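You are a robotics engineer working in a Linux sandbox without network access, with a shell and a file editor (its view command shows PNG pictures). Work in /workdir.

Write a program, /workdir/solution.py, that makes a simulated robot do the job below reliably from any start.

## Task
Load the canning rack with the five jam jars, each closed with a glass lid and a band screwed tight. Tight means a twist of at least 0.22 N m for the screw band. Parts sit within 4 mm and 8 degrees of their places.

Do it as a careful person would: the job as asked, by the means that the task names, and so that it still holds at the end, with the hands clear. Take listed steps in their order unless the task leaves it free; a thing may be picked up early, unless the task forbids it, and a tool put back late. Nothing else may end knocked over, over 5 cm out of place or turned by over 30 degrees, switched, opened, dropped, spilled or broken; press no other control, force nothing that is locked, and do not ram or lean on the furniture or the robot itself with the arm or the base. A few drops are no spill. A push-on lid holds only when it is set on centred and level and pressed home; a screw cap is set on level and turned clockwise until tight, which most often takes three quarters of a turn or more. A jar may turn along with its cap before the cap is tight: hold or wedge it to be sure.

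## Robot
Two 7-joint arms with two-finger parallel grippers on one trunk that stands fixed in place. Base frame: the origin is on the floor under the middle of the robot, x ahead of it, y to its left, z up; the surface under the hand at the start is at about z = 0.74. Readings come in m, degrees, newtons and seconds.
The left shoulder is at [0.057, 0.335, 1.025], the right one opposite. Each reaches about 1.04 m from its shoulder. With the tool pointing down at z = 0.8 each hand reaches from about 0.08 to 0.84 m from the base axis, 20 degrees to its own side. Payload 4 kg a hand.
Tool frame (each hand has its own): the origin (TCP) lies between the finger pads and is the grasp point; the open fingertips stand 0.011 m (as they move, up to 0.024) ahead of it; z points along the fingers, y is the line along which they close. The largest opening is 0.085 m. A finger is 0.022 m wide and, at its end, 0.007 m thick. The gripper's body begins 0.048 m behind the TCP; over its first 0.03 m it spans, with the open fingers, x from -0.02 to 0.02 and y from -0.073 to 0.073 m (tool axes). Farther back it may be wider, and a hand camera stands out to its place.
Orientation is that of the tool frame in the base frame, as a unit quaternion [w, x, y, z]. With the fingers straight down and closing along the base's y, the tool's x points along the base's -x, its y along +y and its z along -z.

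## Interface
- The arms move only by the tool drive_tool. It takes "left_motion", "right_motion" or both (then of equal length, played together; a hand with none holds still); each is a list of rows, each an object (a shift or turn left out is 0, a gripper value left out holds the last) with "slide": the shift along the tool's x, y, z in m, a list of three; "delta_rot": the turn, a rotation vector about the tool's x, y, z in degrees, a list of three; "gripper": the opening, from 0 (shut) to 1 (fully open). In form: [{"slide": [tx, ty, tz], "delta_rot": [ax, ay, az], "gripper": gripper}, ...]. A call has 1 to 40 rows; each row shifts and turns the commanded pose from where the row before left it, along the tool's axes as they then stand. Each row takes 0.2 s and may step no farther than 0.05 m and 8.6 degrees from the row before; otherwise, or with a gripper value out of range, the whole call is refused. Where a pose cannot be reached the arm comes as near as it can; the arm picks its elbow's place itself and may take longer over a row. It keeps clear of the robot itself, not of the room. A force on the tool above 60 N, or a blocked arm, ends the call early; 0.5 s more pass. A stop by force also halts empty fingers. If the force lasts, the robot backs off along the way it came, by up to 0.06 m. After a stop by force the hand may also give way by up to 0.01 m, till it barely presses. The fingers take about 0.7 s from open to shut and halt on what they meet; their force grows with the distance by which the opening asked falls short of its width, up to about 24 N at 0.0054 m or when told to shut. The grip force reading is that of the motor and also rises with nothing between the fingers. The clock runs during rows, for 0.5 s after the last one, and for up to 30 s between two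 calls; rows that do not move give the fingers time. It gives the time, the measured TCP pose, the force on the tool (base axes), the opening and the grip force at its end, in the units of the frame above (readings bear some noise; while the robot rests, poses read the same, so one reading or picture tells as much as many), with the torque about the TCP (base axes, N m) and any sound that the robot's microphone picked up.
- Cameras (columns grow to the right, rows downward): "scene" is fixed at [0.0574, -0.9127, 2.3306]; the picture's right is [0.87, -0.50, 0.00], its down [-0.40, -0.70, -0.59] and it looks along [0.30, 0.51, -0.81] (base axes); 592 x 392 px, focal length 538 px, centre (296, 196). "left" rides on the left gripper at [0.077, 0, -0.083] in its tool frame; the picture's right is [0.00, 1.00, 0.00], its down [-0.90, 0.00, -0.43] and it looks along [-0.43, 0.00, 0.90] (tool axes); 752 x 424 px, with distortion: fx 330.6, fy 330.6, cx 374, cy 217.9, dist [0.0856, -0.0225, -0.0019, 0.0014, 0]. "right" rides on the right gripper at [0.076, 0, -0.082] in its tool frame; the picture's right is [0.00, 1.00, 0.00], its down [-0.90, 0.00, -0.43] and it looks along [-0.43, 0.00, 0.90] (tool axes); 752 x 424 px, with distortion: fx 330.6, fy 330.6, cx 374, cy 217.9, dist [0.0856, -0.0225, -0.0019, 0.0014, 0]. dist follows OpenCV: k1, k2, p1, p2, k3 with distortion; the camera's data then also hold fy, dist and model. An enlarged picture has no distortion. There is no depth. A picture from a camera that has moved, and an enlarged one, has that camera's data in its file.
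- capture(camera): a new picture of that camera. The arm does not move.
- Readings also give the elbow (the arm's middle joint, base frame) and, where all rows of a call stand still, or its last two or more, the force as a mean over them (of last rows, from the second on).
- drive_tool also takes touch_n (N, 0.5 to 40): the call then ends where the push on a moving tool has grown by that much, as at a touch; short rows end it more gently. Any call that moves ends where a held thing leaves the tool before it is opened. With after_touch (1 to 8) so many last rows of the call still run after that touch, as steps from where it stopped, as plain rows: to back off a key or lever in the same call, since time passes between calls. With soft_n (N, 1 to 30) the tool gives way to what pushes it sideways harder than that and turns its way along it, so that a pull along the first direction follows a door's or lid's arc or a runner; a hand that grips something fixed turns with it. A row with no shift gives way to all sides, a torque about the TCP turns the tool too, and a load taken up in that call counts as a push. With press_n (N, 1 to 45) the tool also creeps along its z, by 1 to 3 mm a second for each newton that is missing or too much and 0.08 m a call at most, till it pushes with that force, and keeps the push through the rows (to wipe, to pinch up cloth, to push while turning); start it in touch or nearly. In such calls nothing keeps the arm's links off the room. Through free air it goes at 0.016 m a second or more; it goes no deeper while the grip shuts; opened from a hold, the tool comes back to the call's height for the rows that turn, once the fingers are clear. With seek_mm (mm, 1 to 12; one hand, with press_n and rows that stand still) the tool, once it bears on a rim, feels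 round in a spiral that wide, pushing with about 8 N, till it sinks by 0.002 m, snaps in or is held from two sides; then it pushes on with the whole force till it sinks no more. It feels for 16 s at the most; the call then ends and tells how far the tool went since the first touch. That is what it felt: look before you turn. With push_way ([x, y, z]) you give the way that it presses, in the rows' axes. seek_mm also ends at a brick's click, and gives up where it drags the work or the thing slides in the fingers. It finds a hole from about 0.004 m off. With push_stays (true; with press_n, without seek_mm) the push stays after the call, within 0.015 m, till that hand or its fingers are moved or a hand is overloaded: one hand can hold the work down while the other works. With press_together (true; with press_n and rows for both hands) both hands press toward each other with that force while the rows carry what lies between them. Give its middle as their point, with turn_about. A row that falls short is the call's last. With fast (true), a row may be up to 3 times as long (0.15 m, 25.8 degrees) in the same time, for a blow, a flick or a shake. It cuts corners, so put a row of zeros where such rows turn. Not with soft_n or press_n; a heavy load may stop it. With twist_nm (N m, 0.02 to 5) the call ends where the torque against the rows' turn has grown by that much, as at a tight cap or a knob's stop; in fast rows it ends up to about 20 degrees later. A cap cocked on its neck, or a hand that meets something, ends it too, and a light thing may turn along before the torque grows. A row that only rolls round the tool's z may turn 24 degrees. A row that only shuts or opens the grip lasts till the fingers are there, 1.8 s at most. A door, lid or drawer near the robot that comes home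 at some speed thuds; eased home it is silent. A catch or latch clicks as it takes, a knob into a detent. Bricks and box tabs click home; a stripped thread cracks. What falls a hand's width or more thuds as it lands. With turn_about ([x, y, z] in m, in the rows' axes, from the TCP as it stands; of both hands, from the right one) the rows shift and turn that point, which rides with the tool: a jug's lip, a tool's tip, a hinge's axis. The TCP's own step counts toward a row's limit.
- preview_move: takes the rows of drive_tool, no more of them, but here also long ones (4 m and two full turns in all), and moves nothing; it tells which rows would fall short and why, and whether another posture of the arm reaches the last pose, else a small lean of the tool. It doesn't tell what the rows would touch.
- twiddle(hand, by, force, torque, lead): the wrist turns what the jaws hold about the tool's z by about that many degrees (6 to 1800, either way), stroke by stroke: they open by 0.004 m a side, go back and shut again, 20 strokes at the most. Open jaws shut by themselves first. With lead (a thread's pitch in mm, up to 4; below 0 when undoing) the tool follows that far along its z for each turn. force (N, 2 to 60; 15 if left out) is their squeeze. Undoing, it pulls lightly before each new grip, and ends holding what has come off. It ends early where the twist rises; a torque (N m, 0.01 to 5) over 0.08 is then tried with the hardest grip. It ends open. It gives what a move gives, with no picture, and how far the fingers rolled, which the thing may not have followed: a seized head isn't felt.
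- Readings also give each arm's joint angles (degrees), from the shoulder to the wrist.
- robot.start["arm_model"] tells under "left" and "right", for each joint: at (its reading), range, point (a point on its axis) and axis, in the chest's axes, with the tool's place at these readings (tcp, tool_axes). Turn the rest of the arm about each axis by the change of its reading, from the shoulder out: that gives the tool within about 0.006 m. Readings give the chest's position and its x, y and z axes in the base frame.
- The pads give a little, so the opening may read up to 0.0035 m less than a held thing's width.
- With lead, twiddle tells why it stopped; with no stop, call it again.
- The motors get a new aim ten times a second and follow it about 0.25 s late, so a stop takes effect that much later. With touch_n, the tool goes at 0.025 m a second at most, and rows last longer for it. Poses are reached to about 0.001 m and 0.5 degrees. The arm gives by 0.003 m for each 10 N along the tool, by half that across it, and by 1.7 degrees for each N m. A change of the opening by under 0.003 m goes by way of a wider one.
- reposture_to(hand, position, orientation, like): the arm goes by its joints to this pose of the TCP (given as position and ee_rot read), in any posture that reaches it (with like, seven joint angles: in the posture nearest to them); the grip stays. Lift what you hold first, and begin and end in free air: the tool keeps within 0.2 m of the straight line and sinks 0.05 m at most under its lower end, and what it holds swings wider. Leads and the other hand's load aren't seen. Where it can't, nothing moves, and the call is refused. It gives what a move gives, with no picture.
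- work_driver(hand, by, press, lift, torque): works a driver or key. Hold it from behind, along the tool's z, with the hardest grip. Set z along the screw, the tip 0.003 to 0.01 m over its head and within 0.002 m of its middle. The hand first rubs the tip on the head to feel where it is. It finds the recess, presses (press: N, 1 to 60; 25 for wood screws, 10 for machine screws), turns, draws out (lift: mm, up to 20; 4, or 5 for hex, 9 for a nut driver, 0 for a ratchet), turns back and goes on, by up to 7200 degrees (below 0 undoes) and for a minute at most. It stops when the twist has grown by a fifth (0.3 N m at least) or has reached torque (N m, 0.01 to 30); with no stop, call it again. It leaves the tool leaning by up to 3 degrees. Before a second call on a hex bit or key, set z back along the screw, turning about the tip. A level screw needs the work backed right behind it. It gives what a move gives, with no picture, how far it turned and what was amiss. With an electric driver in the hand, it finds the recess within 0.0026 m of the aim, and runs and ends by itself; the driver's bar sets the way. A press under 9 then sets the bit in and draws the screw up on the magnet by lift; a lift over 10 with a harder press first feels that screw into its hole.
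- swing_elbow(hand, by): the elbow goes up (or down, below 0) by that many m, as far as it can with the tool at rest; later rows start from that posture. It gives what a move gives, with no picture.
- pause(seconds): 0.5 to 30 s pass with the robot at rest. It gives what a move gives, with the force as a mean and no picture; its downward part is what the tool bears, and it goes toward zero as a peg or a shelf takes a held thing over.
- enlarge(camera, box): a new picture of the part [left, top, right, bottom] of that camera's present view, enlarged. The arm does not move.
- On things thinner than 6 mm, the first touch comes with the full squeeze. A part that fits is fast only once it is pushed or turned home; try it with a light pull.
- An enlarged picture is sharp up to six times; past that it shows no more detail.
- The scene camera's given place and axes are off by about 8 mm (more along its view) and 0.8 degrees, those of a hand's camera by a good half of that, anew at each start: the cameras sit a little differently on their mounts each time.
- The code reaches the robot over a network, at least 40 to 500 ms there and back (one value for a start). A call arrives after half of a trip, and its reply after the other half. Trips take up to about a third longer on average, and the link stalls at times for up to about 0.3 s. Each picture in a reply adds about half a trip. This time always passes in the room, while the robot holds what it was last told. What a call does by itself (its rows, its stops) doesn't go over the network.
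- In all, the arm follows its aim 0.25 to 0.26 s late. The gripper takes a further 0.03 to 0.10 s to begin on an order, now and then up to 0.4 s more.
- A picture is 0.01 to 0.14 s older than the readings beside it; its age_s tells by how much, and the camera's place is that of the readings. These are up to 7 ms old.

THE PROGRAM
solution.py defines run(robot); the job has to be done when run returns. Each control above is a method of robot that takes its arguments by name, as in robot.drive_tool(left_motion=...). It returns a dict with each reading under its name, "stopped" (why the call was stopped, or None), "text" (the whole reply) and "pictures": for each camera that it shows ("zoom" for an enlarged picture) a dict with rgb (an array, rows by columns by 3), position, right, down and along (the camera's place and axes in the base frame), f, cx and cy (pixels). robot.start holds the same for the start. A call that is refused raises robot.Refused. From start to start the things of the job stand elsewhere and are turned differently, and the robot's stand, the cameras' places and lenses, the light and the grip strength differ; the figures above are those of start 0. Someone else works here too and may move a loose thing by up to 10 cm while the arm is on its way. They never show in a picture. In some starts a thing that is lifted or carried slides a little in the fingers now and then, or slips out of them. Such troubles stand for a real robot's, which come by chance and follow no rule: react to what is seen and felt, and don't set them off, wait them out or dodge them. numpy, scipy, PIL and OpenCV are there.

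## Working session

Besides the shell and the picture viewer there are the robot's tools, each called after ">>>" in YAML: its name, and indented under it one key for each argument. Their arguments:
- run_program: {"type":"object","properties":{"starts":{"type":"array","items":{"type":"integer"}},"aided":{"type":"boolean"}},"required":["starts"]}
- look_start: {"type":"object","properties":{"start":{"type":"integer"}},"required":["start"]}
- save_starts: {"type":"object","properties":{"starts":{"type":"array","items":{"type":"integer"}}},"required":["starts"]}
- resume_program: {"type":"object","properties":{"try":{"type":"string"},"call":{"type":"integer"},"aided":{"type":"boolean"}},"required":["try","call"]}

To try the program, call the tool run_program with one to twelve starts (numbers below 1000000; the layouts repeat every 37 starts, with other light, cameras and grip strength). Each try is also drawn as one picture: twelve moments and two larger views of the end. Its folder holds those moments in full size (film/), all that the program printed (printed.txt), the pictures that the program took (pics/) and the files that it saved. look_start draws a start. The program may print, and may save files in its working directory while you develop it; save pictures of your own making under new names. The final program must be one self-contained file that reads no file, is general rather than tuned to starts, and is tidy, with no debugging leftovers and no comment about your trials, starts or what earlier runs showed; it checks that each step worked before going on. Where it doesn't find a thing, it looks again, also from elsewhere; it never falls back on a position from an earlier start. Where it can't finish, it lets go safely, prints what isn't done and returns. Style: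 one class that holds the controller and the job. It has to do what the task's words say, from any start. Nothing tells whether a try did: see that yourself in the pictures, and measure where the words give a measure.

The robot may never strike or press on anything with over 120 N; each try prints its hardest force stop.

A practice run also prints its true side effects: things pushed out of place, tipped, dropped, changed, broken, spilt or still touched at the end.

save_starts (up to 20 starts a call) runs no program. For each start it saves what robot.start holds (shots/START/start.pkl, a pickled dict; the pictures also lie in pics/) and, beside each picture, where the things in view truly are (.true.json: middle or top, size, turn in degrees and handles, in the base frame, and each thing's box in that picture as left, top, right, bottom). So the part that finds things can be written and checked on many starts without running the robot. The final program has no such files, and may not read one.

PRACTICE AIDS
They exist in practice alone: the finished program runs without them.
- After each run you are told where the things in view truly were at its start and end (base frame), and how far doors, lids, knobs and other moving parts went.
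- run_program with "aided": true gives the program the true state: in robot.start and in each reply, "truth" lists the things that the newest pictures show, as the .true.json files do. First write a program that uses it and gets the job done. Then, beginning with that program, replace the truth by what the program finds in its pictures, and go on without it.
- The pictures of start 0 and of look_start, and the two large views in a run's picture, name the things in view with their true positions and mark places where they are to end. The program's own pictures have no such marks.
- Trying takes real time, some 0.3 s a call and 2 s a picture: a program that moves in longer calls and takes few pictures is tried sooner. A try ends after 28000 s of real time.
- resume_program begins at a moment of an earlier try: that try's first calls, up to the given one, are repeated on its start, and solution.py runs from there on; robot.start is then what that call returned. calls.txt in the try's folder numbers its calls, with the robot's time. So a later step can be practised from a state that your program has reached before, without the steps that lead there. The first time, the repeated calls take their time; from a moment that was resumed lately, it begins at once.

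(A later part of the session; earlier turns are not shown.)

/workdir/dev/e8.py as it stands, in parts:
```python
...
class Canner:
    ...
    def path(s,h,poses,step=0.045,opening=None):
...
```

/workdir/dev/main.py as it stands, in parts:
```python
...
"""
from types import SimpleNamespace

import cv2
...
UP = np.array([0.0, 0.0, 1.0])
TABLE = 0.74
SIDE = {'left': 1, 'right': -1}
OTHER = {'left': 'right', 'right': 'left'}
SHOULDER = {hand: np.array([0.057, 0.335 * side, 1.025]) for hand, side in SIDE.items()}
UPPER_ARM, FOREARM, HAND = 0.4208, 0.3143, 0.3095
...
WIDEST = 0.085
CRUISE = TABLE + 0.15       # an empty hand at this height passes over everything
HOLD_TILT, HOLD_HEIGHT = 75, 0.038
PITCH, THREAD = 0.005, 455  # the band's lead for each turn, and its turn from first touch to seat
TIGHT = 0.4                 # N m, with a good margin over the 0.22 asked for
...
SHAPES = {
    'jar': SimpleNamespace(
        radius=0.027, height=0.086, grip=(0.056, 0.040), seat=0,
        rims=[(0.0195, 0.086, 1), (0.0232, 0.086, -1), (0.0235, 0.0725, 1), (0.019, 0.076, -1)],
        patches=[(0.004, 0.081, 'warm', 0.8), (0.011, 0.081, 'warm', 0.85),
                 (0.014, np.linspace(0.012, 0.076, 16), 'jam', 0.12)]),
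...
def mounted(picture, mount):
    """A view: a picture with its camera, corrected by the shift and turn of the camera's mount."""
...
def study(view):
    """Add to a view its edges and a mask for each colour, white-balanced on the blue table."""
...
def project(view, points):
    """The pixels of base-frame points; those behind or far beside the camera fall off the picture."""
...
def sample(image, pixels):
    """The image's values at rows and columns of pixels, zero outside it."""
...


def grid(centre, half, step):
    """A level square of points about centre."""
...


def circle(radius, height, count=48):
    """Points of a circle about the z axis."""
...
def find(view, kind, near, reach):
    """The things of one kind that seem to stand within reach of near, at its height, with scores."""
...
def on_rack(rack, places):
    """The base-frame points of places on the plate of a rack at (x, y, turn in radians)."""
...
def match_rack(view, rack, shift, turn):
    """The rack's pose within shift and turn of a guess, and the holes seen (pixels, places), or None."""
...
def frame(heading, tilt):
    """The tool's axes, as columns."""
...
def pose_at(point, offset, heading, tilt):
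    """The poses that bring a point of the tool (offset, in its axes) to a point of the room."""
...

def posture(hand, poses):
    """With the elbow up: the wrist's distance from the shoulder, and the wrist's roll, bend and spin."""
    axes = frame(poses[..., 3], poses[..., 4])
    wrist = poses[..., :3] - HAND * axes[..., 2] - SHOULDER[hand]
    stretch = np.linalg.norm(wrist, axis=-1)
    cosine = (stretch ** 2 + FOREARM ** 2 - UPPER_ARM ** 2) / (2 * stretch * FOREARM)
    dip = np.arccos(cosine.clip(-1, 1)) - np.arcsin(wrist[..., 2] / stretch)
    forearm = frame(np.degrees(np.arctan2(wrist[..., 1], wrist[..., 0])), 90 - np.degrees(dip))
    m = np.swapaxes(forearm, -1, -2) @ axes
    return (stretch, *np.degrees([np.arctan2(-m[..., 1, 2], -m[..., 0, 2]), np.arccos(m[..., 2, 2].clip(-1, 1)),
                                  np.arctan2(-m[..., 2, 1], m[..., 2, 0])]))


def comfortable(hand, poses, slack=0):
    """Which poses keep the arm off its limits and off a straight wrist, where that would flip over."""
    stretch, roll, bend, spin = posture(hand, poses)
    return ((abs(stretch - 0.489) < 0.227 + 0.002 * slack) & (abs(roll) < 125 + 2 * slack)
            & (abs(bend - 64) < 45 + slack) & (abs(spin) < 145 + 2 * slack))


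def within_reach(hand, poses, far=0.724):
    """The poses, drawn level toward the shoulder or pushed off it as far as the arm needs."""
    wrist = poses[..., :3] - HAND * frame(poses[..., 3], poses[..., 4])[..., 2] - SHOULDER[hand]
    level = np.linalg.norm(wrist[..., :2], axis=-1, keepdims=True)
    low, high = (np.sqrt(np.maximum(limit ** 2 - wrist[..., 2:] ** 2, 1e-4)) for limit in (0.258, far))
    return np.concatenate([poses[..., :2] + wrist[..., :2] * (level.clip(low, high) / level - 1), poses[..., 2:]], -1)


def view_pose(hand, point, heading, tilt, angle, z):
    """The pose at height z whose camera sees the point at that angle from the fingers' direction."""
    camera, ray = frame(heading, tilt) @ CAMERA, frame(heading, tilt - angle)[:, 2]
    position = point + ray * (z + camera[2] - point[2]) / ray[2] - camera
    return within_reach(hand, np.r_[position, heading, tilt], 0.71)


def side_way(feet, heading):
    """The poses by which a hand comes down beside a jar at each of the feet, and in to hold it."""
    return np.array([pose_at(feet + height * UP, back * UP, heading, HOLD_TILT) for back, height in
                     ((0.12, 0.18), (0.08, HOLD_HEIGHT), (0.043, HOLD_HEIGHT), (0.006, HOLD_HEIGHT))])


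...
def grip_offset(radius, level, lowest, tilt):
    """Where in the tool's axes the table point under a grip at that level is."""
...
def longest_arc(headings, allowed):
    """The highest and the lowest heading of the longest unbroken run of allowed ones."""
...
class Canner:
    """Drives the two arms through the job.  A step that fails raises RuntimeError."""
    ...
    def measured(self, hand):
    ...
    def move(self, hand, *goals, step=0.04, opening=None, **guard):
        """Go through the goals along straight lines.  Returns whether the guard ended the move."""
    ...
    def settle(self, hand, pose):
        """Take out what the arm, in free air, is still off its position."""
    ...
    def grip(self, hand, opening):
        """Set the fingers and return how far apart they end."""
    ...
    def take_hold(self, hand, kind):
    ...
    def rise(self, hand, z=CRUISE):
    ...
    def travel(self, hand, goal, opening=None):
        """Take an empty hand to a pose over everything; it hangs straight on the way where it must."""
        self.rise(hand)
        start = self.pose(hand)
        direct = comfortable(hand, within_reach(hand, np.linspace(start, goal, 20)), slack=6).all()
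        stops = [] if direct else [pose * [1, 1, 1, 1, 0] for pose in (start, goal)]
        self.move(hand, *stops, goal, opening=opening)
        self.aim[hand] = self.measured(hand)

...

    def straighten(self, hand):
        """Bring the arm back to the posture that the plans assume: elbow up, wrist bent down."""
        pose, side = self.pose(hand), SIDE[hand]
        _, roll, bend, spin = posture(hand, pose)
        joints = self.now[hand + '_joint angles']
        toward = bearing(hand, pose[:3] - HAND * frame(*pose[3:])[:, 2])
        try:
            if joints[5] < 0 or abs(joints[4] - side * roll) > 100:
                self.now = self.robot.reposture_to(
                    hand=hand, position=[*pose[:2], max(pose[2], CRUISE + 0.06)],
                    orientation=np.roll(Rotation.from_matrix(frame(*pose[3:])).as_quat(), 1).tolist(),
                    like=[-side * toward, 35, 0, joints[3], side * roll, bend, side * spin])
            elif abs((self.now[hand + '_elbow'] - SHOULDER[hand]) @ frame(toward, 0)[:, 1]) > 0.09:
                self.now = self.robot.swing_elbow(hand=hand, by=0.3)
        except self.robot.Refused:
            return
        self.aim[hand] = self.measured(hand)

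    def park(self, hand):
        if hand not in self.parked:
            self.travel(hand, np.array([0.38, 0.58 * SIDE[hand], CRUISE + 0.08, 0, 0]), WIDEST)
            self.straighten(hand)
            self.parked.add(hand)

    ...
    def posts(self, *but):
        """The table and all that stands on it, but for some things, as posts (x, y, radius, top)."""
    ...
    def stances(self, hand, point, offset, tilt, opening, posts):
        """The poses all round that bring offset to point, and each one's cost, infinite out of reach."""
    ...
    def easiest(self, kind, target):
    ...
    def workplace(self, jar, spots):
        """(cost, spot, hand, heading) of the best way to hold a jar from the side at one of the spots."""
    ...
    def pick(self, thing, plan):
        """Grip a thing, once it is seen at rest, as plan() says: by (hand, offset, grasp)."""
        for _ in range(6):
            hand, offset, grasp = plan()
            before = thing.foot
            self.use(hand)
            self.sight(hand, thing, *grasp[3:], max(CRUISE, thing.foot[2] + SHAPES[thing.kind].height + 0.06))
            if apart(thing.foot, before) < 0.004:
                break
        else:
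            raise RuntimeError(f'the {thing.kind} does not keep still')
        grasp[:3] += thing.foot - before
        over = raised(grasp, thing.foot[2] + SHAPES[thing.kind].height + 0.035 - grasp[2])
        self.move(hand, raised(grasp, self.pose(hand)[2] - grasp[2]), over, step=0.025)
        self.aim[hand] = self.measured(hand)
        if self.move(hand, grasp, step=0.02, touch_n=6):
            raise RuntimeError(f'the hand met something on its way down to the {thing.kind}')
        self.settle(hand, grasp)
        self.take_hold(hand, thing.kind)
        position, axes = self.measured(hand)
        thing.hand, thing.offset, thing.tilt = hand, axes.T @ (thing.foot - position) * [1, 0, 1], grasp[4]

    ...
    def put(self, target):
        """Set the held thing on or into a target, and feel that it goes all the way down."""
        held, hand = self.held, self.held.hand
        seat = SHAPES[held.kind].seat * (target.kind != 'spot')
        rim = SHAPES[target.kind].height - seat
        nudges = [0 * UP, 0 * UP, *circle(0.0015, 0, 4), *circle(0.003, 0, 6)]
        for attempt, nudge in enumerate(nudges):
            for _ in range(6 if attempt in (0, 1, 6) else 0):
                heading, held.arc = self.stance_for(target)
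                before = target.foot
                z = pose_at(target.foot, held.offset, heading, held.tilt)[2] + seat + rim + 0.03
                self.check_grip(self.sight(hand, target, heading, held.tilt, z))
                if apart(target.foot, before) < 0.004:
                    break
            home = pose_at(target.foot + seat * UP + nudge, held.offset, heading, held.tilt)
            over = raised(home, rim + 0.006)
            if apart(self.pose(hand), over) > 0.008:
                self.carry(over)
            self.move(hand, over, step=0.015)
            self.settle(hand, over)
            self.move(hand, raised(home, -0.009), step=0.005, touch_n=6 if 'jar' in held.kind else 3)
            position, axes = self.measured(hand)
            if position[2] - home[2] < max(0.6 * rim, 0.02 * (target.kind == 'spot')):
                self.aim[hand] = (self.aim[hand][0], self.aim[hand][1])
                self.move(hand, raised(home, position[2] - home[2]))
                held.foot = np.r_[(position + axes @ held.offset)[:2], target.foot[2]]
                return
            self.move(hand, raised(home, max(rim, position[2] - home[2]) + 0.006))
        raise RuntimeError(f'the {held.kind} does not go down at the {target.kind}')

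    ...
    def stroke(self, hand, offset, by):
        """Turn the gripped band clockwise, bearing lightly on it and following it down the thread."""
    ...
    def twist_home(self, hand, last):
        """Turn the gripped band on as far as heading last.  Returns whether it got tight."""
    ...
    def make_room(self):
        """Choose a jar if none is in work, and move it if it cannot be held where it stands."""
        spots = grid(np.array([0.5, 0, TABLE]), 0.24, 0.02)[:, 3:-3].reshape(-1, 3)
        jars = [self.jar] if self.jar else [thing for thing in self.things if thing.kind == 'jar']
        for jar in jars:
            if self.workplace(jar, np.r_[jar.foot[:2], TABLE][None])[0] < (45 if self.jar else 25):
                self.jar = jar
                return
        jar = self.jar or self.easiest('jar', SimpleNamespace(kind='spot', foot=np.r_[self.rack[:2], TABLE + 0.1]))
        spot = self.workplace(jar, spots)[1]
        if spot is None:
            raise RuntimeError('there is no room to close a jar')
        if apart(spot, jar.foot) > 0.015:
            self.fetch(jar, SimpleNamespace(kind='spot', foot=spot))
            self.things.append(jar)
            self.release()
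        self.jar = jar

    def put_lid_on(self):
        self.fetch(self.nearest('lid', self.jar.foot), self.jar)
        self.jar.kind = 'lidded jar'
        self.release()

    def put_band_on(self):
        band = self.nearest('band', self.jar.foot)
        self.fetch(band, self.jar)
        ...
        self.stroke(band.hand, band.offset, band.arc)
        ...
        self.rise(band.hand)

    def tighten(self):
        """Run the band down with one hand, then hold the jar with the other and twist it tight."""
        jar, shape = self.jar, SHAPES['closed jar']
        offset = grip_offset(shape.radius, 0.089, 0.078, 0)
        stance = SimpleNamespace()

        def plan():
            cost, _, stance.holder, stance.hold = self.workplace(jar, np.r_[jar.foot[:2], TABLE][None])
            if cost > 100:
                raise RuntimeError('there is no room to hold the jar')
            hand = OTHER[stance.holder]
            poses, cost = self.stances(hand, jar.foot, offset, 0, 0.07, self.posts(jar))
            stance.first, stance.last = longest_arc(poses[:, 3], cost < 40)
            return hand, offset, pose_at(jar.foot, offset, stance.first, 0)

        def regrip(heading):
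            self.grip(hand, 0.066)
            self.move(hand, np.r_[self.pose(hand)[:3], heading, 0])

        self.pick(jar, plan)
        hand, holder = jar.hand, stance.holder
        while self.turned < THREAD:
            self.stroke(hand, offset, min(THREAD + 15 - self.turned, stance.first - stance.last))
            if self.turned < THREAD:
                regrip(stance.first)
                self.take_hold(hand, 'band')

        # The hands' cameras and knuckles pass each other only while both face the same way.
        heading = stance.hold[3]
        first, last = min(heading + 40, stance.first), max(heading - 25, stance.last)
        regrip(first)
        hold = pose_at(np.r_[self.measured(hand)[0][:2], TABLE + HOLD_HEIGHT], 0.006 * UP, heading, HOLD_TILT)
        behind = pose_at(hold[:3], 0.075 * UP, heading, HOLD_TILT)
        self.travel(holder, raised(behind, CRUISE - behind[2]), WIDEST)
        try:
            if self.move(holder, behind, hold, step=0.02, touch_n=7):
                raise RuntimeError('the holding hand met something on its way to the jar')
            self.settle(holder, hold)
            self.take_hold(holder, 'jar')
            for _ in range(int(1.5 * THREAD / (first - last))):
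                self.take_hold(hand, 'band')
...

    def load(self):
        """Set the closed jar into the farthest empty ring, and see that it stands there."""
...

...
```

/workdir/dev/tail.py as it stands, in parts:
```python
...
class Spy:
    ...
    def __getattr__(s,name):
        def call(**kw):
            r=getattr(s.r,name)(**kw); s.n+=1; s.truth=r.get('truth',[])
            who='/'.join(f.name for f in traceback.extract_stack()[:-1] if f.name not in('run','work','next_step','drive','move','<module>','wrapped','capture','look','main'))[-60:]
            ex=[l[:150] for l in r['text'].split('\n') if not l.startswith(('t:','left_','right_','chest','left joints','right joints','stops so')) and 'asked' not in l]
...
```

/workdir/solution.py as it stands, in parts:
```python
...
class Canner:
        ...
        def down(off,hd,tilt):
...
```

```bash
cd /workdir && python3 - <<'E'
s=open('dev/main.py').read()
old=s[s.index("    def straighten(self, hand):"):s.index("    def park(self, hand):")]
new='''    def reposture(self, hand, pose):
        """Go by the joints to a pose high over the table, with the elbow up and the wrist least wound."""
        side = SIDE[hand]
        stretch, roll, bend, spin = posture(hand, pose)
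        if abs(roll) + abs(spin) > 180:
            roll, bend, spin = roll % 360 - 180, -bend, spin % 360 - 180
        x, y, z = wrist(hand, pose)
        lean = np.arccos(z / stretch) - corner(stretch, UPPER_ARM, FOREARM)
        arm = np.degrees([-side * np.arctan2(y, x), lean, 0, np.pi - corner(UPPER_ARM, FOREARM, stretch)])
        self.parked.discard(hand)
        self.now = self.robot.reposture_to(
            hand=hand, position=pose[:3].tolist(), like=[*arm, side * roll, bend, side * spin],
            orientation=np.roll(Rotation.from_matrix(frame(*pose[3:])).as_quat(), 1).tolist())
        self.aim[hand], self.heading[hand] = self.measured(hand), pose[3]
        if self.now['stopped']:
            raise RuntimeError(self.now['stopped'])

    def straighten(self, hand):
        """Bring the arm back to the posture that the plans assume: elbow up, wrist bent down."""
        pose, joints = self.pose(hand), self.now[hand + '_joint angles']
        across = np.cross(UP, wrist(hand, pose))
        if joints[5] < 0 or abs(joints[4] - SIDE[hand] * posture(hand, pose)[1]) > 100:
            self.reposture(hand, PARKING[hand])
        elif abs((self.now[hand + '_elbow'] - SHOULDER[hand]) @ across) > 0.09 * np.linalg.norm(across):
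            with suppress(self.robot.Refused):
                self.now = self.robot.swing_elbow(hand=hand, by=0.3)
                self.aim[hand] = self.measured(hand)

'''
s=s.replace(old,new)
s=s.replace('''            self.travel(hand, np.array([0.38, 0.58 * SIDE[hand], CRUISE + 0.08, 0, 0]), WIDEST)
            self.straighten(hand)
''','''            self.rise(hand)
            self.straighten(hand)
            self.travel(hand, PARKING[hand], WIDEST)
''')
s=s.replace("from types import SimpleNamespace\n","from contextlib import suppress\nfrom types import SimpleNamespace\n")
s=s.replace("HOLD_TILT, HOLD_HEIGHT = 75, 0.038\n","PARKING = {hand: np.array([0.38, 0.58 * side, CRUISE + 0.08, 0, 0]) for hand, side in SIDE.items()}\nHOLD_TILT, HOLD_HEIGHT = 75, 0.038\n")
old=s[s.index("def posture(hand, poses):"):s.index("def comfortable(")]
new='''def wrist(hand, poses):
    """Where the wrist is, from the shoulder."""
    return poses[..., :3] - HAND * frame(poses[..., 3], poses[..., 4])[..., 2] - SHOULDER[hand]


def corner(a, b, c):
    """A triangle's angle between its sides a and b, in radians."""
    return np.arccos(np.clip((a * a + b * b - c * c) / (2 * a * b), -1, 1))


def posture(hand, poses):
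    """With the elbow up: the wrist's distance from the shoulder, and the wrist's roll, bend and spin."""
    x, y, z = np.moveaxis(wrist(hand, poses), -1, 0)
    stretch = np.sqrt(x * x + y * y + z * z)
    dip = corner(stretch, FOREARM, UPPER_ARM) - np.arcsin(z / stretch)
    forearm = frame(np.degrees(np.arctan2(y, x)), 90 - np.degrees(dip))
    m = np.swapaxes(forearm, -1, -2) @ frame(poses[..., 3], poses[..., 4])
    return (stretch, *np.degrees([np.arctan2(-m[..., 1, 2], -m[..., 0, 2]), np.arccos(m[..., 2, 2].clip(-1, 1)),
                                  np.arctan2(-m[..., 2, 1], m[..., 2, 0])]))


'''
s=s.replace(old,new)
old=s[s.index("    wrist = poses[..., :3] - HAND * frame(poses[..., 3], poses[..., 4])[..., 2] - SHOULDER[hand]\n    level"):s.index("def view_pose(")]
new='''    reach = wrist(hand, poses)
    level = np.linalg.norm(reach[..., :2], axis=-1, keepdims=True)
    low, high = (np.sqrt(np.maximum(limit ** 2 - reach[..., 2:] ** 2, 1e-4)) for limit in (0.258, far))
    return np.concatenate([poses[..., :2] + reach[..., :2] * (level.clip(low, high) / level - 1), poses[..., 2:]], -1)


'''
s=s.replace(old,new)
s=s.replace("((0.12, 0.18), (0.08, HOLD_HEIGHT)","((0.12, 0.2), (0.08, HOLD_HEIGHT)")

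s=s.replace('''        """Grip a thing, once it is seen at rest, as plan() says: by (hand, offset, grasp)."""
        for _ in range(6):
            hand, offset, grasp = plan()
''','''        """Grip a thing, once it is seen at rest, as plan() says: by (cost, hand, offset, grasp)."""
        for _ in range(6):
            cost, hand, offset, grasp = plan()
            if cost == np.inf:
                raise RuntimeError(f'the {thing.kind} is out of reach')
''')
s=s.replace("                self.aim[hand] = (self.aim[hand][0], self.aim[hand][1])\n","")
s=s.replace("(45 if self.jar else 25)","(45 if self.jar else 12)")
s=s.replace("self.nearest('lid', self.jar.foot)","self.easiest('lid', self.jar)").replace("self.nearest('band', self.jar.foot)","self.easiest('band', self.jar)")
old=s[s.index("    def tighten(self):"):s.index("    def load(self):")]
new='''    def tighten(self):
        """Run the band down with one hand, then hold the jar with the other and twist it tight."""
        jar, shape = self.jar, SHAPES['closed jar']
        offset = grip_offset(shape.radius, 0.089, 0.078, 0)
        stance = SimpleNamespace()

        def plan():
            cost, _, stance.holder, stance.heading = self.workplace(jar, np.r_[jar.foot[:2], TABLE][None])
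            if cost > 60:
                raise RuntimeError('there is no room to hold the jar')
            hand = OTHER[stance.holder]
            poses, costs = self.stances(hand, jar.foot, offset, 0, 0.07, self.posts(jar))
            stance.first, stance.last = longest_arc(poses[:, 3], costs < 40)
            return cost, hand, offset, pose_at(jar.foot, offset, stance.first, 0)

        def regrip(heading):
            self.grip(hand, 0.066)
            self.move(hand, np.r_[self.pose(hand)[:3], heading, 0])

        self.pick(jar, plan)
        hand, holder = jar.hand, stance.holder
        while self.turned < THREAD:
            self.stroke(hand, offset, min(THREAD + 15 - self.turned, stance.first - stance.last))
            if self.turned < THREAD:
                regrip(stance.first)
                self.take_hold(hand, 'band')

        # The hands' cameras and knuckles pass each other only while both face the same way.
        first, last = min(stance.heading + 40, stance.first), max(stance.heading - 30, stance.last)
        regrip(first)
        high, *way = side_way(np.r_[self.measured(hand)[0][:2], TABLE], stance.heading)
        self.reposture(holder, high)
        try:
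            if self.move(holder, *way, step=0.02, touch_n=7):
                raise RuntimeError('the holding hand met something on its way to the jar')
            self.settle(holder, way[-1])
            self.take_hold(holder, 'jar')
            for _ in range(int(1.5 * THREAD / (first - last))):
                self.take_hold(hand, 'band')
                self.tight = self.twist_home(hand, last)
                if self.tight:
                    break
                regrip(first)
            else:
                raise RuntimeError('the band turns without getting tight')
        finally:
            self.grip(hand, 0.07)
            self.grip(holder, WIDEST)
            self.move(holder, way[0], high, step=0.02)
            self.park(holder)

'''
s=s.replace(old,new)
open('dev/main.py','w').write(s)
E
sed -i 's/^JARS=5/JARS=1/' dev/tail.py && cat dev/main.py dev/tail.py > solution.py && python3 -c "import solution"
```

```text
(no output)
```

>>> run_program:
  starts: [5,7]
  aided: true

```text
start 5: the program ran to its end; ended at 313 s after 147 calls; force stops 0; side effects: none; picture: runs/014_start5/film.png
truly, at the start (base frame, m): canning rack middle [0.532, 0.144, 0.757], turned 5.0 degrees; apricot jam jar middle [0.438, 0.386, 0.783], turned -12.0 degrees; glass jar lid middle [0.729, -0.11, 0.748], turned -51.0 degrees; apricot jam jar middle [0.661, 0.313, 0.783], turned 19.0 degrees; glass jar lid middle [0.442, -0.06, 0.748], turned -95.0 degrees; apricot jam jar middle [0.721, 0.507, 0.783], turned 96.0 degrees; glass jar lid middle [0.836, -0.28, 0.748], turned -169.0 degrees; apricot jam jar middle [0.529, 0.349, 0.783], turned 12.0 degrees; glass jar lid middle [0.761, 0.162, 0.748], turned -152.0 degrees; apricot jam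 jar middle [0.41, 0.476, 0.783], turned 98.0 degrees; glass jar lid middle [0.732, -0.412, 0.748], turned 8.0 degrees; screw band middle [0.641, -0.26, 0.752], turned 52.0 degrees; screw band middle [0.457, -0.243, 0.752], turned -149.0 degrees; screw band middle [0.727, 0.024, 0.752], turned 13.0 degrees; screw band middle [0.832, 0.059, 0.752], turned -96.0 degrees; screw band middle [0.585, -0.104, 0.752], turned 8.0 degrees
truly, at the end (base frame, m): canning rack middle [0.532, 0.144, 0.757], turned 5.0 degrees; apricot jam jar middle [0.438, 0.386, 0.783], turned -12.0 degrees; glass jar lid middle [0.729, -0.11, 0.748], turned -51.0 degrees; apricot jam jar middle [0.661, 0.313, 0.783], turned 19.0 degrees; glass jar lid middle [0.595, 0.17, 0.832], turned -136.0 degrees; apricot jam jar middle [0.721, 0.507, 0.783], turned 96.0 degrees; glass jar lid middle [0.836, -0.28, 0.748], turned -169.0 degrees; apricot jam jar middle [0.596, 0.171, 0.788], turned -81.0 degrees; glass jar lid middle [0.761, 0.162, 0.748], turned -152.0 degrees; apricot jam jar middle [0.41, 0.476, 0.783], turned 98.0 degrees; glass jar lid middle [0.732, -0.412, 0.748], turned 8.0 degrees; screw band middle [0.641, -0.26, 0.752], turned 52.0 degrees; screw band middle [0.457, -0.243, 0.752], turned -149.0 degrees; screw band middle [0.727, 0.024, 0.752], turned 13.0 degrees; screw band middle [0.832, 0.059, 0.752], turned -96.0 degrees; screw band middle [0.596, 0.171, 0.831], turned -48.0 degrees
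================================================================================================================================================================================================================================================================================================================================================================================================================================================================================================================================================================================================================================================================================================================================================================================================================================================================================================================================================================================================================================================================================================================================================================================================================================================================================================================================================================================================================================================================================================================================================================================================================================================================================================================================================================================================================================================================================================================================================================================================================================================================================================================================================================================================================================================================================================================================================================================================================================================================================================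===================================================================================================

start 7: the program ran to its end; ended at 356 s after 137 calls; force stops 0; side effects: none; picture: runs/014_start7/film.png
truly, at the start (base frame, m): canning rack middle [0.704, 0.017, 0.757], turned -87.0 degrees; apricot jam jar middle [0.46, 0.066, 0.783], turned 35.0 degrees; glass jar lid middle [0.396, -0.096, 0.748], turned -135.0 degrees; apricot jam jar middle [0.479, 0.293, 0.783], turned -137.0 degrees; glass jar lid middle [0.513, -0.11, 0.748], turned -66.0 degrees; apricot jam jar middle [0.678, 0.348, 0.783], turned -34.0 degrees; glass jar lid middle [0.665, -0.154, 0.748], turned -29.0 degrees; apricot jam jar middle [0.497, 0.166, 0.783], turned -124.0 degrees; glass jar lid middle [0.812, -0.386, 0.748], turned -179.0 degrees; apricot jam jar middle [0.707, 0.475, 0.783], turned 139.0 degrees; glass jar lid middle [0.386, -0.219, 0.748], turned -30.0 degrees; screw band middle [0.553, -0.359, 0.752], turned 66.0 degrees; screw band middle [0.463, -0.365, 0.752], turned -166.0 degrees; screw band middle [0.877, -0.238, 0.752], turned 66.0 degrees; screw band middle [0.763, -0.185, 0.752], turned -74.0 degrees; screw band middle [0.725, -0.288, 0.752], turned -36.0 degrees
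truly, at the end (base frame, m): canning rack middle [0.704, 0.017, 0.757], turned -87.0 degrees; apricot jam jar middle [0.46, 0.066, 0.783], turned 35.0 degrees; apricot jam jar middle [0.479, 0.293, 0.783], turned -137.0 degrees; glass jar lid middle [0.513, -0.11, 0.748], turned -66.0 degrees; apricot jam jar middle [0.678, 0.348, 0.783], turned -34.0 degrees; glass jar lid middle [0.665, -0.154, 0.748], turned -29.0 degrees; apricot jam jar middle [0.497, 0.166, 0.783], turned -124.0 degrees; glass jar lid middle [0.812, -0.386, 0.748], turned -179.0 degrees; apricot jam jar middle [0.707, 0.475, 0.783], turned 139.0 degrees; glass jar lid middle [0.386, -0.219, 0.748], turned -30.0 degrees; screw band middle [0.553, -0.359, 0.752], turned 66.0 degrees; screw band middle [0.463, -0.365, 0.752], turned -166.0 degrees; screw band middle [0.877, -0.238, 0.752], turned 66.0 degrees; screw band middle [0.763, -0.185, 0.752], turned -74.0 degrees; screw band middle [0.725, -0.288, 0.752], turned -36.0 degrees
==============================================================================================================================================================================================================================================================================================================================================================================================================================================================================================================================================================================================================================================================================================================================================================================================================================================================================================================================================================================================================================================================================================================================================================================================================================================================================================================================================================================================================================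=====================================================================================================================================================================================================================================================================================================================================================================================================================================================================================================================================================================================================================================================================================================================================================================================================================================================================================================================================================================================================================================================================================================================================================================
```

```bash
cd /workdir; grep -v '^====' runs/014_start5/printed.txt | cut -c1-330; echo; grep -v '^====' runs/014_start7/printed.txt | cut -c1-330
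```

```text
   ! 2 _run_module_as_main/_run_code/let_go/park/straighten swing_elbow ['left hand out of reach, approached as far as the arm can: row 1'] [-16.9, 18.7, -36.2, 83.5, 11.0, 81.4, 160.5] [-5.9, 33.4, -43.6, 81.1, 23.2, 74.7, 141.0]
   ! 5 _run_module_as_main/_run_code/let_go/park/straighten swing_elbow ['right hand out of reach, approached as far as the arm can: row 1'] [-33.4, 17.7, 6.3, 100.1, -2.2, 62.5, 40.3] [6.0, 28.7, -22.0, 81.6, 10.9, 71.7, 151.1]
25 54.2 calibrate right [ 0.0053 -0.0048 -0.     -0.0009 -0.0013  0.0024] [0.5319 0.1447 0.0797] err [-0.1  0.7  0. ] tilt 0 yaw 5.0
36 82.1 calibrate left [ 0.0024  0.0022 -0.0045 -0.0088  0.0029  0.0011] [0.5322 0.1436 0.0835] err [ 0.2 -0.4  0. ] tilt 0 yaw 5.0
36 82.1 take_stock 15 [('band', 0.93), ('band', 0.9), ('band', 0.88), ('band', 0.85), ('band', 0.84), ('jar', 0.81), ('jar', 0.8), ('jar', 0.79), ('jar', 0.77), ('lid', 0.76), ('lid', 0.76), ('jar', 0.76), ('lid', 0.75), ('lid', 0.71), ('lid', 0.7)]
38 88.6 locate jar True [0.5284 0.3481 0.74  ] err [-0.6 -0.9  0. ] tilt 0 yaw 12.0
42 96.6 take_hold left jar [0.5284 0.3481 0.8001 1.5323 0.    ] 0.0531 [0.9, -0.1, 0.7] [-1.8, 39.4, 1.3, 100.5, -1.8, 40.4, 2.5] [ 0.48 -0.   40.31  0.06]
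43 96.6 check_grip 1.1 [0.     0.     0.0598] 0.0 err [-0.6  0.1 -0. ] tilt 0 yaw 12.0
46 101.4 check_grip 1.4 [0.     0.     0.0598] 0.0 err [-0.6  0.7 -0.2] tilt 0 yaw -15.0
51 108.0 move touch True [0.5, 0.6, -3.3] short 9.1
52 109.0 put jar [  0.34     0.2      0.7999 -25.5026   0.    ] dz 0.3 err [-0.3  0.2  0.3] tilt 0 yaw -15.0 [0.2, 0.4, -3.2]
56 115.9 locate lid True [ 0.4419 -0.0604  0.74  ] err [-0.1 -0.4  0. ] tilt 0 yaw -95.0
60 123.0 take_hold left lid [  0.4419  -0.0604   0.7671 -45.735    0.    ] 0.0459 [1.0, 0.7, 0.8] [39.5, 50.5, -10.5, 84.4, 11.4, 45.9, -8.4] [ 0.55 -0.   46.4  -0.04]
61 123.0 check_grip 0.9 [-0.0008  0.      0.027 ] 0.0 err [ 0.1 -0.1  0. ] tilt 0 yaw -96.0
64 129.9 locate jar True [0.3412 0.1991 0.74  ] err [ 0.2 -0.9  0. ] tilt 0 yaw -15.0
64 129.9 check_grip 0.2 [-0.0008  0.      0.027 ] 0.0 err [ 0.9 -0.6  0. ] tilt 1 yaw -75.0
68 135.6 move touch True [-0.4, 0.1, 0.1] short 10.1
69 136.7 put lid [  0.342    0.1987   0.8471 -25.4312   0.    ] dz 1.4 err [0.3 0.5 0.4] tilt 0 yaw -75.0 [-0.3, -0.4, 0.3]
73 142.8 locate band True [ 0.5849 -0.1041  0.74  ] err [-0.1 -0.1  0. ] tilt 0 yaw 8.0
77 150.4 take_hold left band [  0.5849  -0.1041   0.7637 -39.7092   0.    ] 0.0565 [-0.1, 0.0, 0.5] [37.1, 67.7, -8.0, 43.5, 8.2, 69.2, -3.5] [ 0.69 -0.   70.09 -0.05]
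78 150.4 check_grip 1.6 [ 0.0001 -0.      0.0246] 0.0 err [-0.2 -0.2 -0. ] tilt 0 yaw 8.0
81 158.7 locate lidded jar True [0.3405 0.2016 0.74  ] err [-0.5  1.6  0. ] tilt 0 yaw -15.0
81 158.7 check_grip 0.7 [ 0.0001 -0.      0.0246] 0.0 err [0.7 0.1 0. ] tilt 0 yaw 162.0
87 166.4 move touch True [0.2, -0.5, -0.4] short 22.5
91 169.9 locate lidded jar True [0.3405 0.2021 0.74  ] err [-0.5  2.1  0. ] tilt 0 yaw -15.0
91 169.9 check_grip 1.9 [ 0.0001 -0.      0.0246] 0.0 err [ 0.7 -0.2 -0.5] tilt 1 yaw 163.0
94 175.1 move touch True [0.9, 0.0, -0.5] short 13.3
95 176.1 put band [  0.3405   0.202    0.8489 114.7969   0.    ] dz 4.1 err [ 0.5 -0.2 -0.9] tilt 7 yaw 163.0 [0.3, -1.0, -1.1]
96 184.6 stroke 280 [0.3409 0.2034 0.8424] [1.2, -0.9, -3.5] band err [-0.5 -0.9 -4. ] tilt 0 yaw -117.0 jar err [-0.5 -0.9 -1. ] tilt 0 yaw -74.0
   ! 99 /_run_code/<lambda>/limited/tighten/pick/use/park/straighten swing_elbow ['left hand out of reach, approached as far as the arm can: row 1'] [-8.2, 18.2, -40.2, 123.5, 17.2, 43.8, 122.7] [-18.7, 18.1, 26.1, 100.2, -8.6, 63.7, 47.6]
102 200.9 locate closed jar True [0.3405 0.2036 0.743 ] err [-0.5  0.6  0. ] tilt 0 yaw -117.0
105 207.2 take_hold right closed jar [  0.3405   0.2036   0.8407 202.1774   0.    ] 0.0563 [0.2, -0.3, 0.3] [47.8, 54.1, -31.3, 66.6, 27.3, 66.1, 123.0] [   0.62   -0.     63.63 -139.93]
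106 213.2 stroke 190 [0.3413 0.2057 0.8381] [1.8, 1.8, 1.5] band err [-0.5 -2.4 -1. ] tilt 0 yaw 53.0 jar err [-0.5 -2.4  0. ] tilt 0 yaw -88.0
112 239.1 take_hold left jar [  0.3389   0.2106   0.7796 -70.      75.    ] 0.0543 [-0.7, 0.1, 2.9] [-52.9, 77.6, -11.1, 136.1, 103.1, -52.3, 30.2] [   0.29  -80.5    66.05 -146.3 ]
113 241.6 take_hold right band [  0.3405   0.2036   0.838  -30.       0.    ] 0.0561 [-0.6, 0.1, 0.8] [74.0, 51.8, 24.9, 67.7, -21.4, 64.8, -78.5] [ 0.62 -0.   63.29 92.24]
114 245.6 twist_home False -75 -78 [-0.1, 0.07, 0.01] [0.6, 0.8, 1.0] band err [-0.5 -1.4 -1. ] tilt 0 yaw 8.0 jar err [-0.5 -1.4  0. ] tilt 0 yaw -88.0
117 251.3 take_hold right band [  0.3405   0.2036   0.8374 -30.       0.    ] 0.0562 [0.3, 3.4, 0.9] [74.1, 51.7, 25.1, 68.1, -21.8, 64.4, -78.4] [ 0.62 -0.   63.22 92.24]
118 255.3 twist_home False -75 -78 [-0.11, 0.04, 0.07] [0.1, 2.1, 1.0] band err [-0.5 -0.4  0. ] tilt 0 yaw -37.0 jar err [-0.5 -0.4  0. ] tilt 0 yaw -88.0
121 260.5 take_hold right band [  0.3405   0.2036   0.8368 -30.       0.    ] 0.0562 [0.0, 0.5, -0.1] [74.2, 51.8, 25.4, 67.9, -22.0, 64.7, -78.1] [ 0.62 -0.   63.14 92.24]
124 264.8 twist_home True -49 -78 [-0.01, 0.01, 0.66] [-0.7, -3.0, 0.4] band err [ 0.5 -1.4  0. ] tilt 0 yaw -56.0 jar err [ 0.5 -1.4  0. ] tilt 0 yaw -89.0
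133 291.0 locate closed jar True [0.34   0.2041 0.739 ] err [-0.   0.1 -1. ] tilt 0 yaw -55.0
137 298.5 take_hold left closed jar [  0.34     0.2041   0.8267 -24.8712   0.    ] 0.0554 [0.8, 0.3, -0.5] [9.9, 23.7, -17.9, 129.0, 14.4, 29.3, -14.3] [ 0.33 -0.   28.27  0.04]
138 298.5 check_grip 0.6 [ 0.0001 -0.      0.0882] 0.0 err [-0.1  0.1 -1. ] tilt 0 yaw -55.0
141 303.5 locate ring True [0.5964 0.1706 0.745 ] err [-0.1 -0.5  0. ] tilt 0 yaw 5.0
141 303.5 check_grip 1.3 [ 0.0001 -0.      0.0882] 0.0 err [ 1.2 -0.3 -0.8] tilt 0 yaw -47.0
144 309.3 move touch True [-0.7, 0.4, -2.8] short 8.2
145 310.3 put closed jar [  0.5963   0.1707   0.8324 -16.9346   0.    ] dz -0.6 err [-0.1  0.9 -0.6] tilt 1 yaw -47.0 [0.0, 0.3, -2.4]

   ! 4 _run_module_as_main/_run_code/let_go/park/straighten swing_elbow ['right hand out of reach, approached as far as the arm can: row 1'] [-25.9, 17.6, 16.2, 100.9, -5.6, 62.2, 44.0] [-5.2, 23.0, -27.4, 86.3, 10.9, 73.2, 156.5]
At 58.0 s: the rack is not where it was seen
At 115.8 s: the rack is not where it was seen
At 170.7 s: the rack is not where it was seen
   ! 73 module_as_main/_run_code/survey/overview/use/park/straighten swing_elbow ['left hand out of reach, approached as far as the arm can: row 1'] [-159.5, -28.1, -147.4, 76.7, -21.3, 55.1, 14.4] [-47.0, 18.3, -11.3, 100.7, 3.9, 61.2, 34.2]
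At 228.1 s: the rack is not where it was seen
   ! 91 _run_module_as_main/_run_code/survey/overview/use/straighten swing_elbow ['left hand out of reach, approached as far as the arm can: row 1'] [-175.4, -32.9, -109.7, 98.6, -32.5, 72.1, 73.6] [-58.4, 20.6, -27.1, 99.0, 10.2, 63.2, 28.1]
   ! 96 module_as_main/_run_code/survey/overview/use/park/straighten swing_elbow ['left hand out of reach, approached as far as the arm can: row 1'] [-163.2, -28.5, -153.0, 76.7, -18.1, 53.3, 12.6] [-58.4, 20.6, -27.1, 99.0, 10.2, 63.2, 28.1]
   ! 102 run_module_as_main/_run_code/survey/calibrate/use/straighten swing_elbow ['right hand out of reach, approached as far as the arm can: row 1'] [-175.0, -31.0, -110.8, 99.3, -30.7, 71.5, 71.6] [-12.6, 27.8, -25.7, 77.1, 18.9, 53.3, -15.9]
At 289.1 s: the rack is not where it was seen
   ! 115 _run_module_as_main/_run_code/survey/overview/use/straighten swing_elbow ['left hand out of reach, approached as far as the arm can: row 1'] [-174.9, -31.0, -110.7, 99.2, -30.7, 71.5, 71.6] [-46.8, 17.8, -11.8, 100.2, 4.2, 62.1, 33.7]
   ! 120 module_as_main/_run_code/survey/overview/use/park/straighten swing_elbow ['left hand out of reach, approached as far as the arm can: row 1'] [-164.8, -28.2, -157.0, 76.2, -14.8, 53.0, 9.2] [-46.7, 17.8, -11.8, 100.2, 4.2, 62.1, 33.7]
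At 346.8 s: the rack is not where it was seen
Not done: 5 of the five jars are not closed and in the rack.
```

```bash
cd /workdir && cat dev/dump.py; python3 dev/dump.py tmp/a.png 3 0.7 '014_start7:?' | head -20
```

```text
import sys,pickle,cv2,numpy as np
from PIL import Image,ImageDraw
out,cols,sc,*items=sys.argv[1:]; cols=int(cols); sc=float(sc); ims=[]; cache={}
for it in items:
    run,idx=it.split(':')
    if run not in cache: cache[run]=pickle.load(open(f'runs/{run}/log.pkl','rb'))
    L=cache[run]
    if idx=='?': print([(i,l['tag']) for i,l in enumerate(L)]); continue
    for i in idx.split(','):
        l=L[int(i)]; im=Image.fromarray(cv2.imdecode(l['pic']['rgb'],1)); im=im.resize((int(im.width*sc),int(im.height*sc)),Image.LANCZOS); ImageDraw.Draw(im).text((3,3),f"{run} {i} {l['tag']}",fill=(255,255,0)); ims.append(im)
if ims:
    w=max(i.width for i in ims); h=max(i.height for i in ims); W=Image.new('RGB',(w*cols,h*((len(ims)+cols-1)//cols)))
    for k,i in enumerate(ims): W.paste(i,(w*(k%cols),h*(k//cols)))
    W.save(out)
[(0, '_run_module_as_main/_run_code/survey/overview'), (1, '_run_module_as_main/_run_code/survey/overview'), (2, '_run_module_as_main/_run_code/survey/overview'), (3, '_run_module_as_main/_run_code/survey/overview'), (4, '_run_module_as_main/_run_code/survey/calibrate'), (5, '_run_module_as_main/_run_code/survey/calibrate'), (6, '_run_module_as_main/_run_code/survey/calibrate'), (7, '_run_module_as_main/_run_code/survey/calibrate'), (8, '_run_module_as_main/_run_code/survey/calibrate'), (9, '_run_module_as_main/_run_code/survey/overview'), (10, '_run_module_as_main/_run_code/survey/overview'), (11, '_run_module_as_main/_run_code/survey/overview'), (12, '_run_module_as_main/_run_code/survey/overview'), (13, '_run_module_as_main/_run_code/survey/calibrate'),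 (14, '_run_module_as_main/_run_code/survey/calibrate'), (15, '_run_module_as_main/_run_code/survey/calibrate'), (16, '_run_module_as_main/_run_code/survey/calibrate'), (17, '_run_module_as_main/_run_code/survey/calibrate'), (18, '_run_module_as_main/_run_code/survey/overview'), (19, '_run_module_as_main/_run_code/survey/overview'), (20, '_run_module_as_main/_run_code/survey/overview'), (21, '_run_module_as_main/_run_code/survey/overview'), (22, '_run_module_as_main/_run_code/survey/calibrate'), (23, '_run_module_as_main/_run_code/survey/calibrate'), (24, '_run_module_as_main/_run_code/survey/calibrate'), (25, '_run_module_as_main/_run_code/survey/calibrate'), (26, '_run_module_as_main/_run_code/survey/calibrate'), (27, '_run_module_as_main/_run_code/survey/overview'), (28, '_run_module_as_main/_run_code/survey/overview'), (29, '_run_module_as_main/_run_code/survey/overview'), (30, '_run_module_as_main/_run_code/survey/overview'), (31, '_run_module_as_main/_run_code/survey/calibrate'), (32, '_run_module_as_main/_run_code/survey/calibrate'), (33, '_run_module_as_main/_run_code/survey/calibrate'), (34, '_run_module_as_main/_run_code/survey/calibrate'), (35, '_run_module_as_main/_run_code/survey/calibrate'), (36, '_run_module_as_main/_run_code/survey/overview'), (37, '_run_module_as_main/_run_code/survey/overview'), (38, '_run_module_as_main/_run_code/survey/overview'), (39, '_run_module_as_main/_run_code/survey/overview'), (40, '_run_module_as_main/_run_code/survey/calibrate'), (41, '_run_module_as_main/_run_code/survey/calibrate'), (42, '_run_module_as_main/_run_code/survey/calibrate'), (43, '_run_module_as_main/_run_code/survey/calibrate'), (44, '_run_module_as_main/_run_code/survey/calibrate'), (45, '_run_module_as_main/_run_code/survey/overview'), (46, '_run_module_as_main/_run_code/survey/overview'),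 (47, '_run_module_as_main/_run_code/survey/overview'), (48, '_run_module_as_main/_run_code/survey/overview'), (49, '_run_module_as_main/_run_code/survey/calibrate'), (50, '_run_module_as_main/_run_code/survey/calibrate'), (51, '_run_module_as_main/_run_code/survey/calibrate'), (52, '_run_module_as_main/_run_code/survey/calibrate'), (53, '_run_module_as_main/_run_code/survey/calibrate')]
```

```bash
cd /workdir && sed -i "s/'capture','look','main')/'capture','look','main','_run_module_as_main','_run_code','<lambda>','limited')/" dev/tail.py && sed -i "s/{l\['tag'\]}\"/{l['tag'][-30:]}\"/; s/(i,l\['tag'\])/(i,l['tag'][-24:])/" dev/dump.py && python3 dev/dump.py tmp/a.png 3 0.7 014_start7:0,1,2,3,4,5,6,7,8
```

```text
(no output)
```

View /workdir/tmp/a.png

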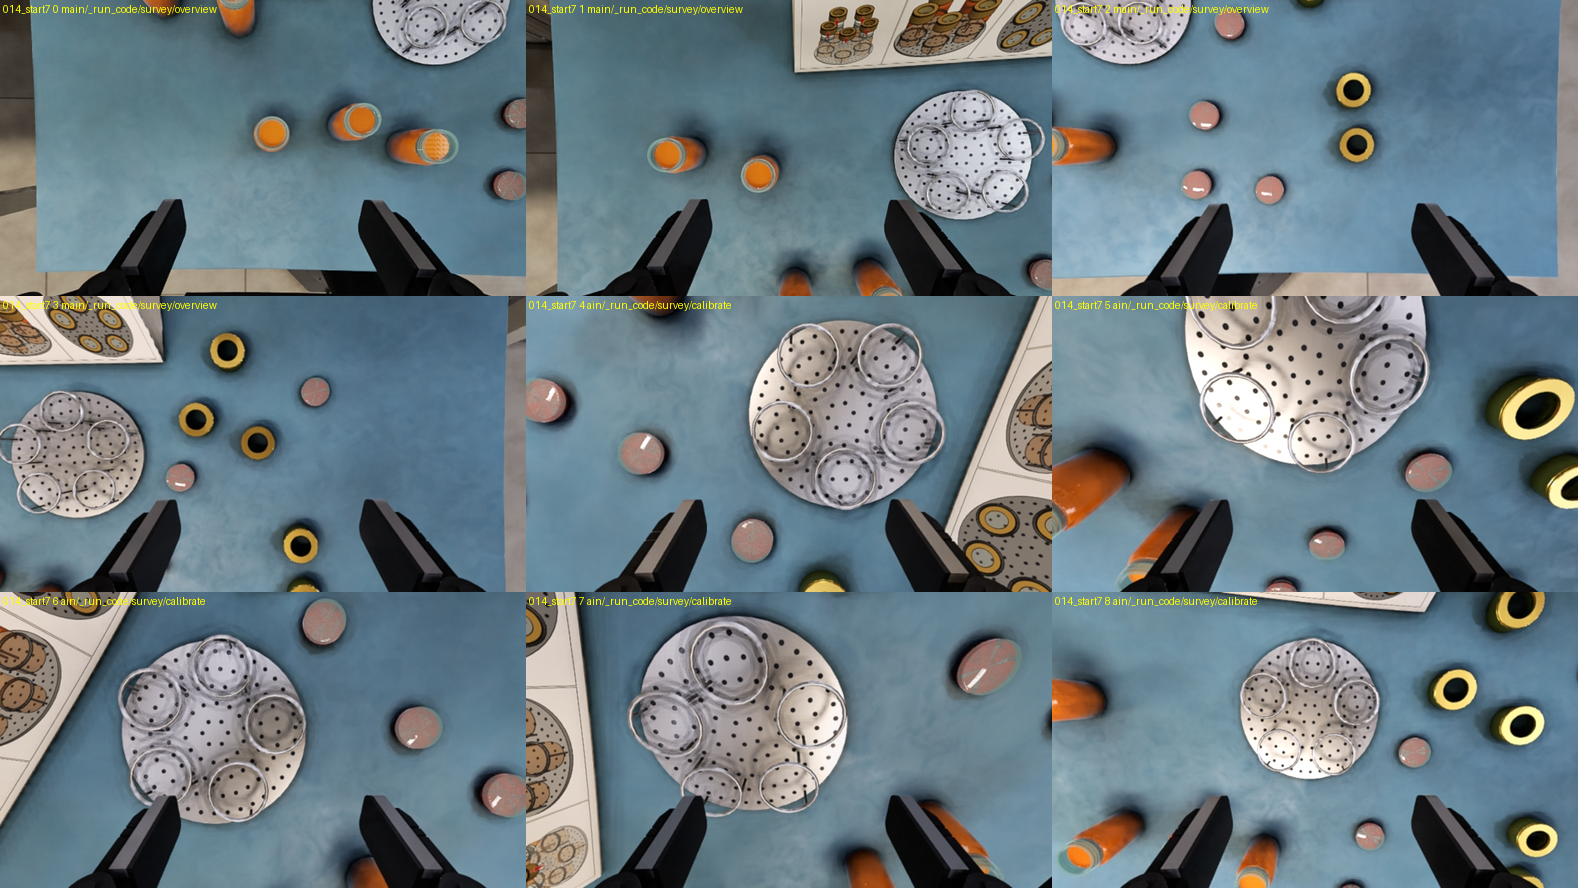

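```bash
cd /workdir && cat > dev/rl.py <<'E'
import sys,pickle,cv2,numpy as np
sys.path.insert(0,'dev')
from main import *
np.set_printoptions(precision=4,suppress=True,linewidth=200)
_H={'jar':0.086,'lid':0.016,'band':0.024,'rack':0.034}
def log(run):
    L=pickle.load(open(f'runs/{run}/log.pkl','rb'))
    for l in L: l['pic']['rgb']=cv2.imdecode(l['pic']['rgb'],1)
    return L
def true(l,kind,near):
    k,dz={'lidded jar':('jar',0),'closed jar':('band',0.074)}.get(kind,(kind,0))
    T=[np.array(t['centre'])-UP*(_H[k]/2+dz) for t in l['truth'] if t['name'].endswith(k)]
    return min(T,key=lambda f:np.linalg.norm(f-near)) if T else None
def canner(l):
    c=Canner.__new__(Canner); c.__dict__.update(pickle.loads(pickle.dumps(l['world']))); c.now=l['state']; return c
E
cat > tmp/d1.py <<'E'
import sys; sys.path.insert(0,'dev')
from rl import *
L=log('014_start7')
for l in L[:4]:
    v=study(mounted(l['pic'],np.zeros(6))); print([(r.foot,r.score) for r in find(v,'rack',np.r_[v.origin[:2],TABLE],0.45)])
for l in L[4:9]:
    v=mounted(l['pic'],np.zeros(6))
    for g,s,t in(([0.704,0.017,0],0.12,90),([0.704,0.017,np.radians(-87)],0.025,4)):
        m=match_rack(v,np.array(g),s,t); print(m and (m[0],len(m[1])),end=' | ')
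    print()
E
python3 tmp/d1.py
```

```text
[]
[(array([0.7061, 0.0055, 0.74  ]), np.float64(0.7533612398843714))]
[]
[(array([0.7011, 0.0194, 0.74  ]), np.float64(0.715398696754567))]
None | None | 
None | None | 
None | None | 
None | None | 
(array([ 0.7045,  0.0138, -1.5075]), 93) | (array([ 0.7045,  0.0138, -1.5075]), 93) | 
```

```bash
cd /workdir && cat > tmp/d2.py <<'E'
import sys; sys.path.insert(0,'dev')
from rl import *
L=log('014_start7'); ims=[]
rack=np.array([0.704,0.017,np.radians(-87)])
for l in L[4:9]:
    view=mounted(l['pic'],np.zeros(6)); shift=0.025
    step = 0.0005
    plane = grid(np.r_[rack[:2], PLATE], 0.105 + shift, step)
    grey = sample(cv2.cvtColor(view.rgb, cv2.COLOR_RGB2GRAY), project(view, plane))
    shade = grey / (cv2.medianBlur(grey, 27) + 1.0)
    deepest = cv2.erode(shade, np.ones((13, 13)))
    dark = (shade < (1 + deepest) / 2) & (deepest < 0.75)
    _, _, stats, middles = cv2.connectedComponentsWithStats(dark.astype(np.uint8))
    w, h, area = stats[:, 2:].T
    round_ = (np.minimum(w, h) >= 7) & (np.maximum(w, h) <= 13) & (abs(w - h) <= 2) & (area > 0.68 * w * h)
    im=cv2.cvtColor(grey,cv2.COLOR_GRAY2BGR)
    for m in middles[round_]: cv2.circle(im,tuple(m.astype(int)),7,(0,255,0),1)
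    for p in (on_rack(rack,HOLES)-plane[0,0])[:,:2]/step: cv2.circle(im,tuple(p.astype(int)),2,(0,0,255),-1)
    ims.append(im); print(round_.sum(),view.origin)
ims.append(0*im)
cv2.imwrite('tmp/a.png',np.vstack([np.hstack(ims[:3]),np.hstack(ims[3:])]))
E
python3 tmp/d2.py
```

```text
93 [ 0.6653 -0.0395  1.0243]
72 [0.7335 0.0208 0.9828]
98 [ 0.6478 -0.0037  1.0271]
91 [ 0.6888 -0.0897  0.983 ]
98 [0.7246 0.0096 1.1187]
```

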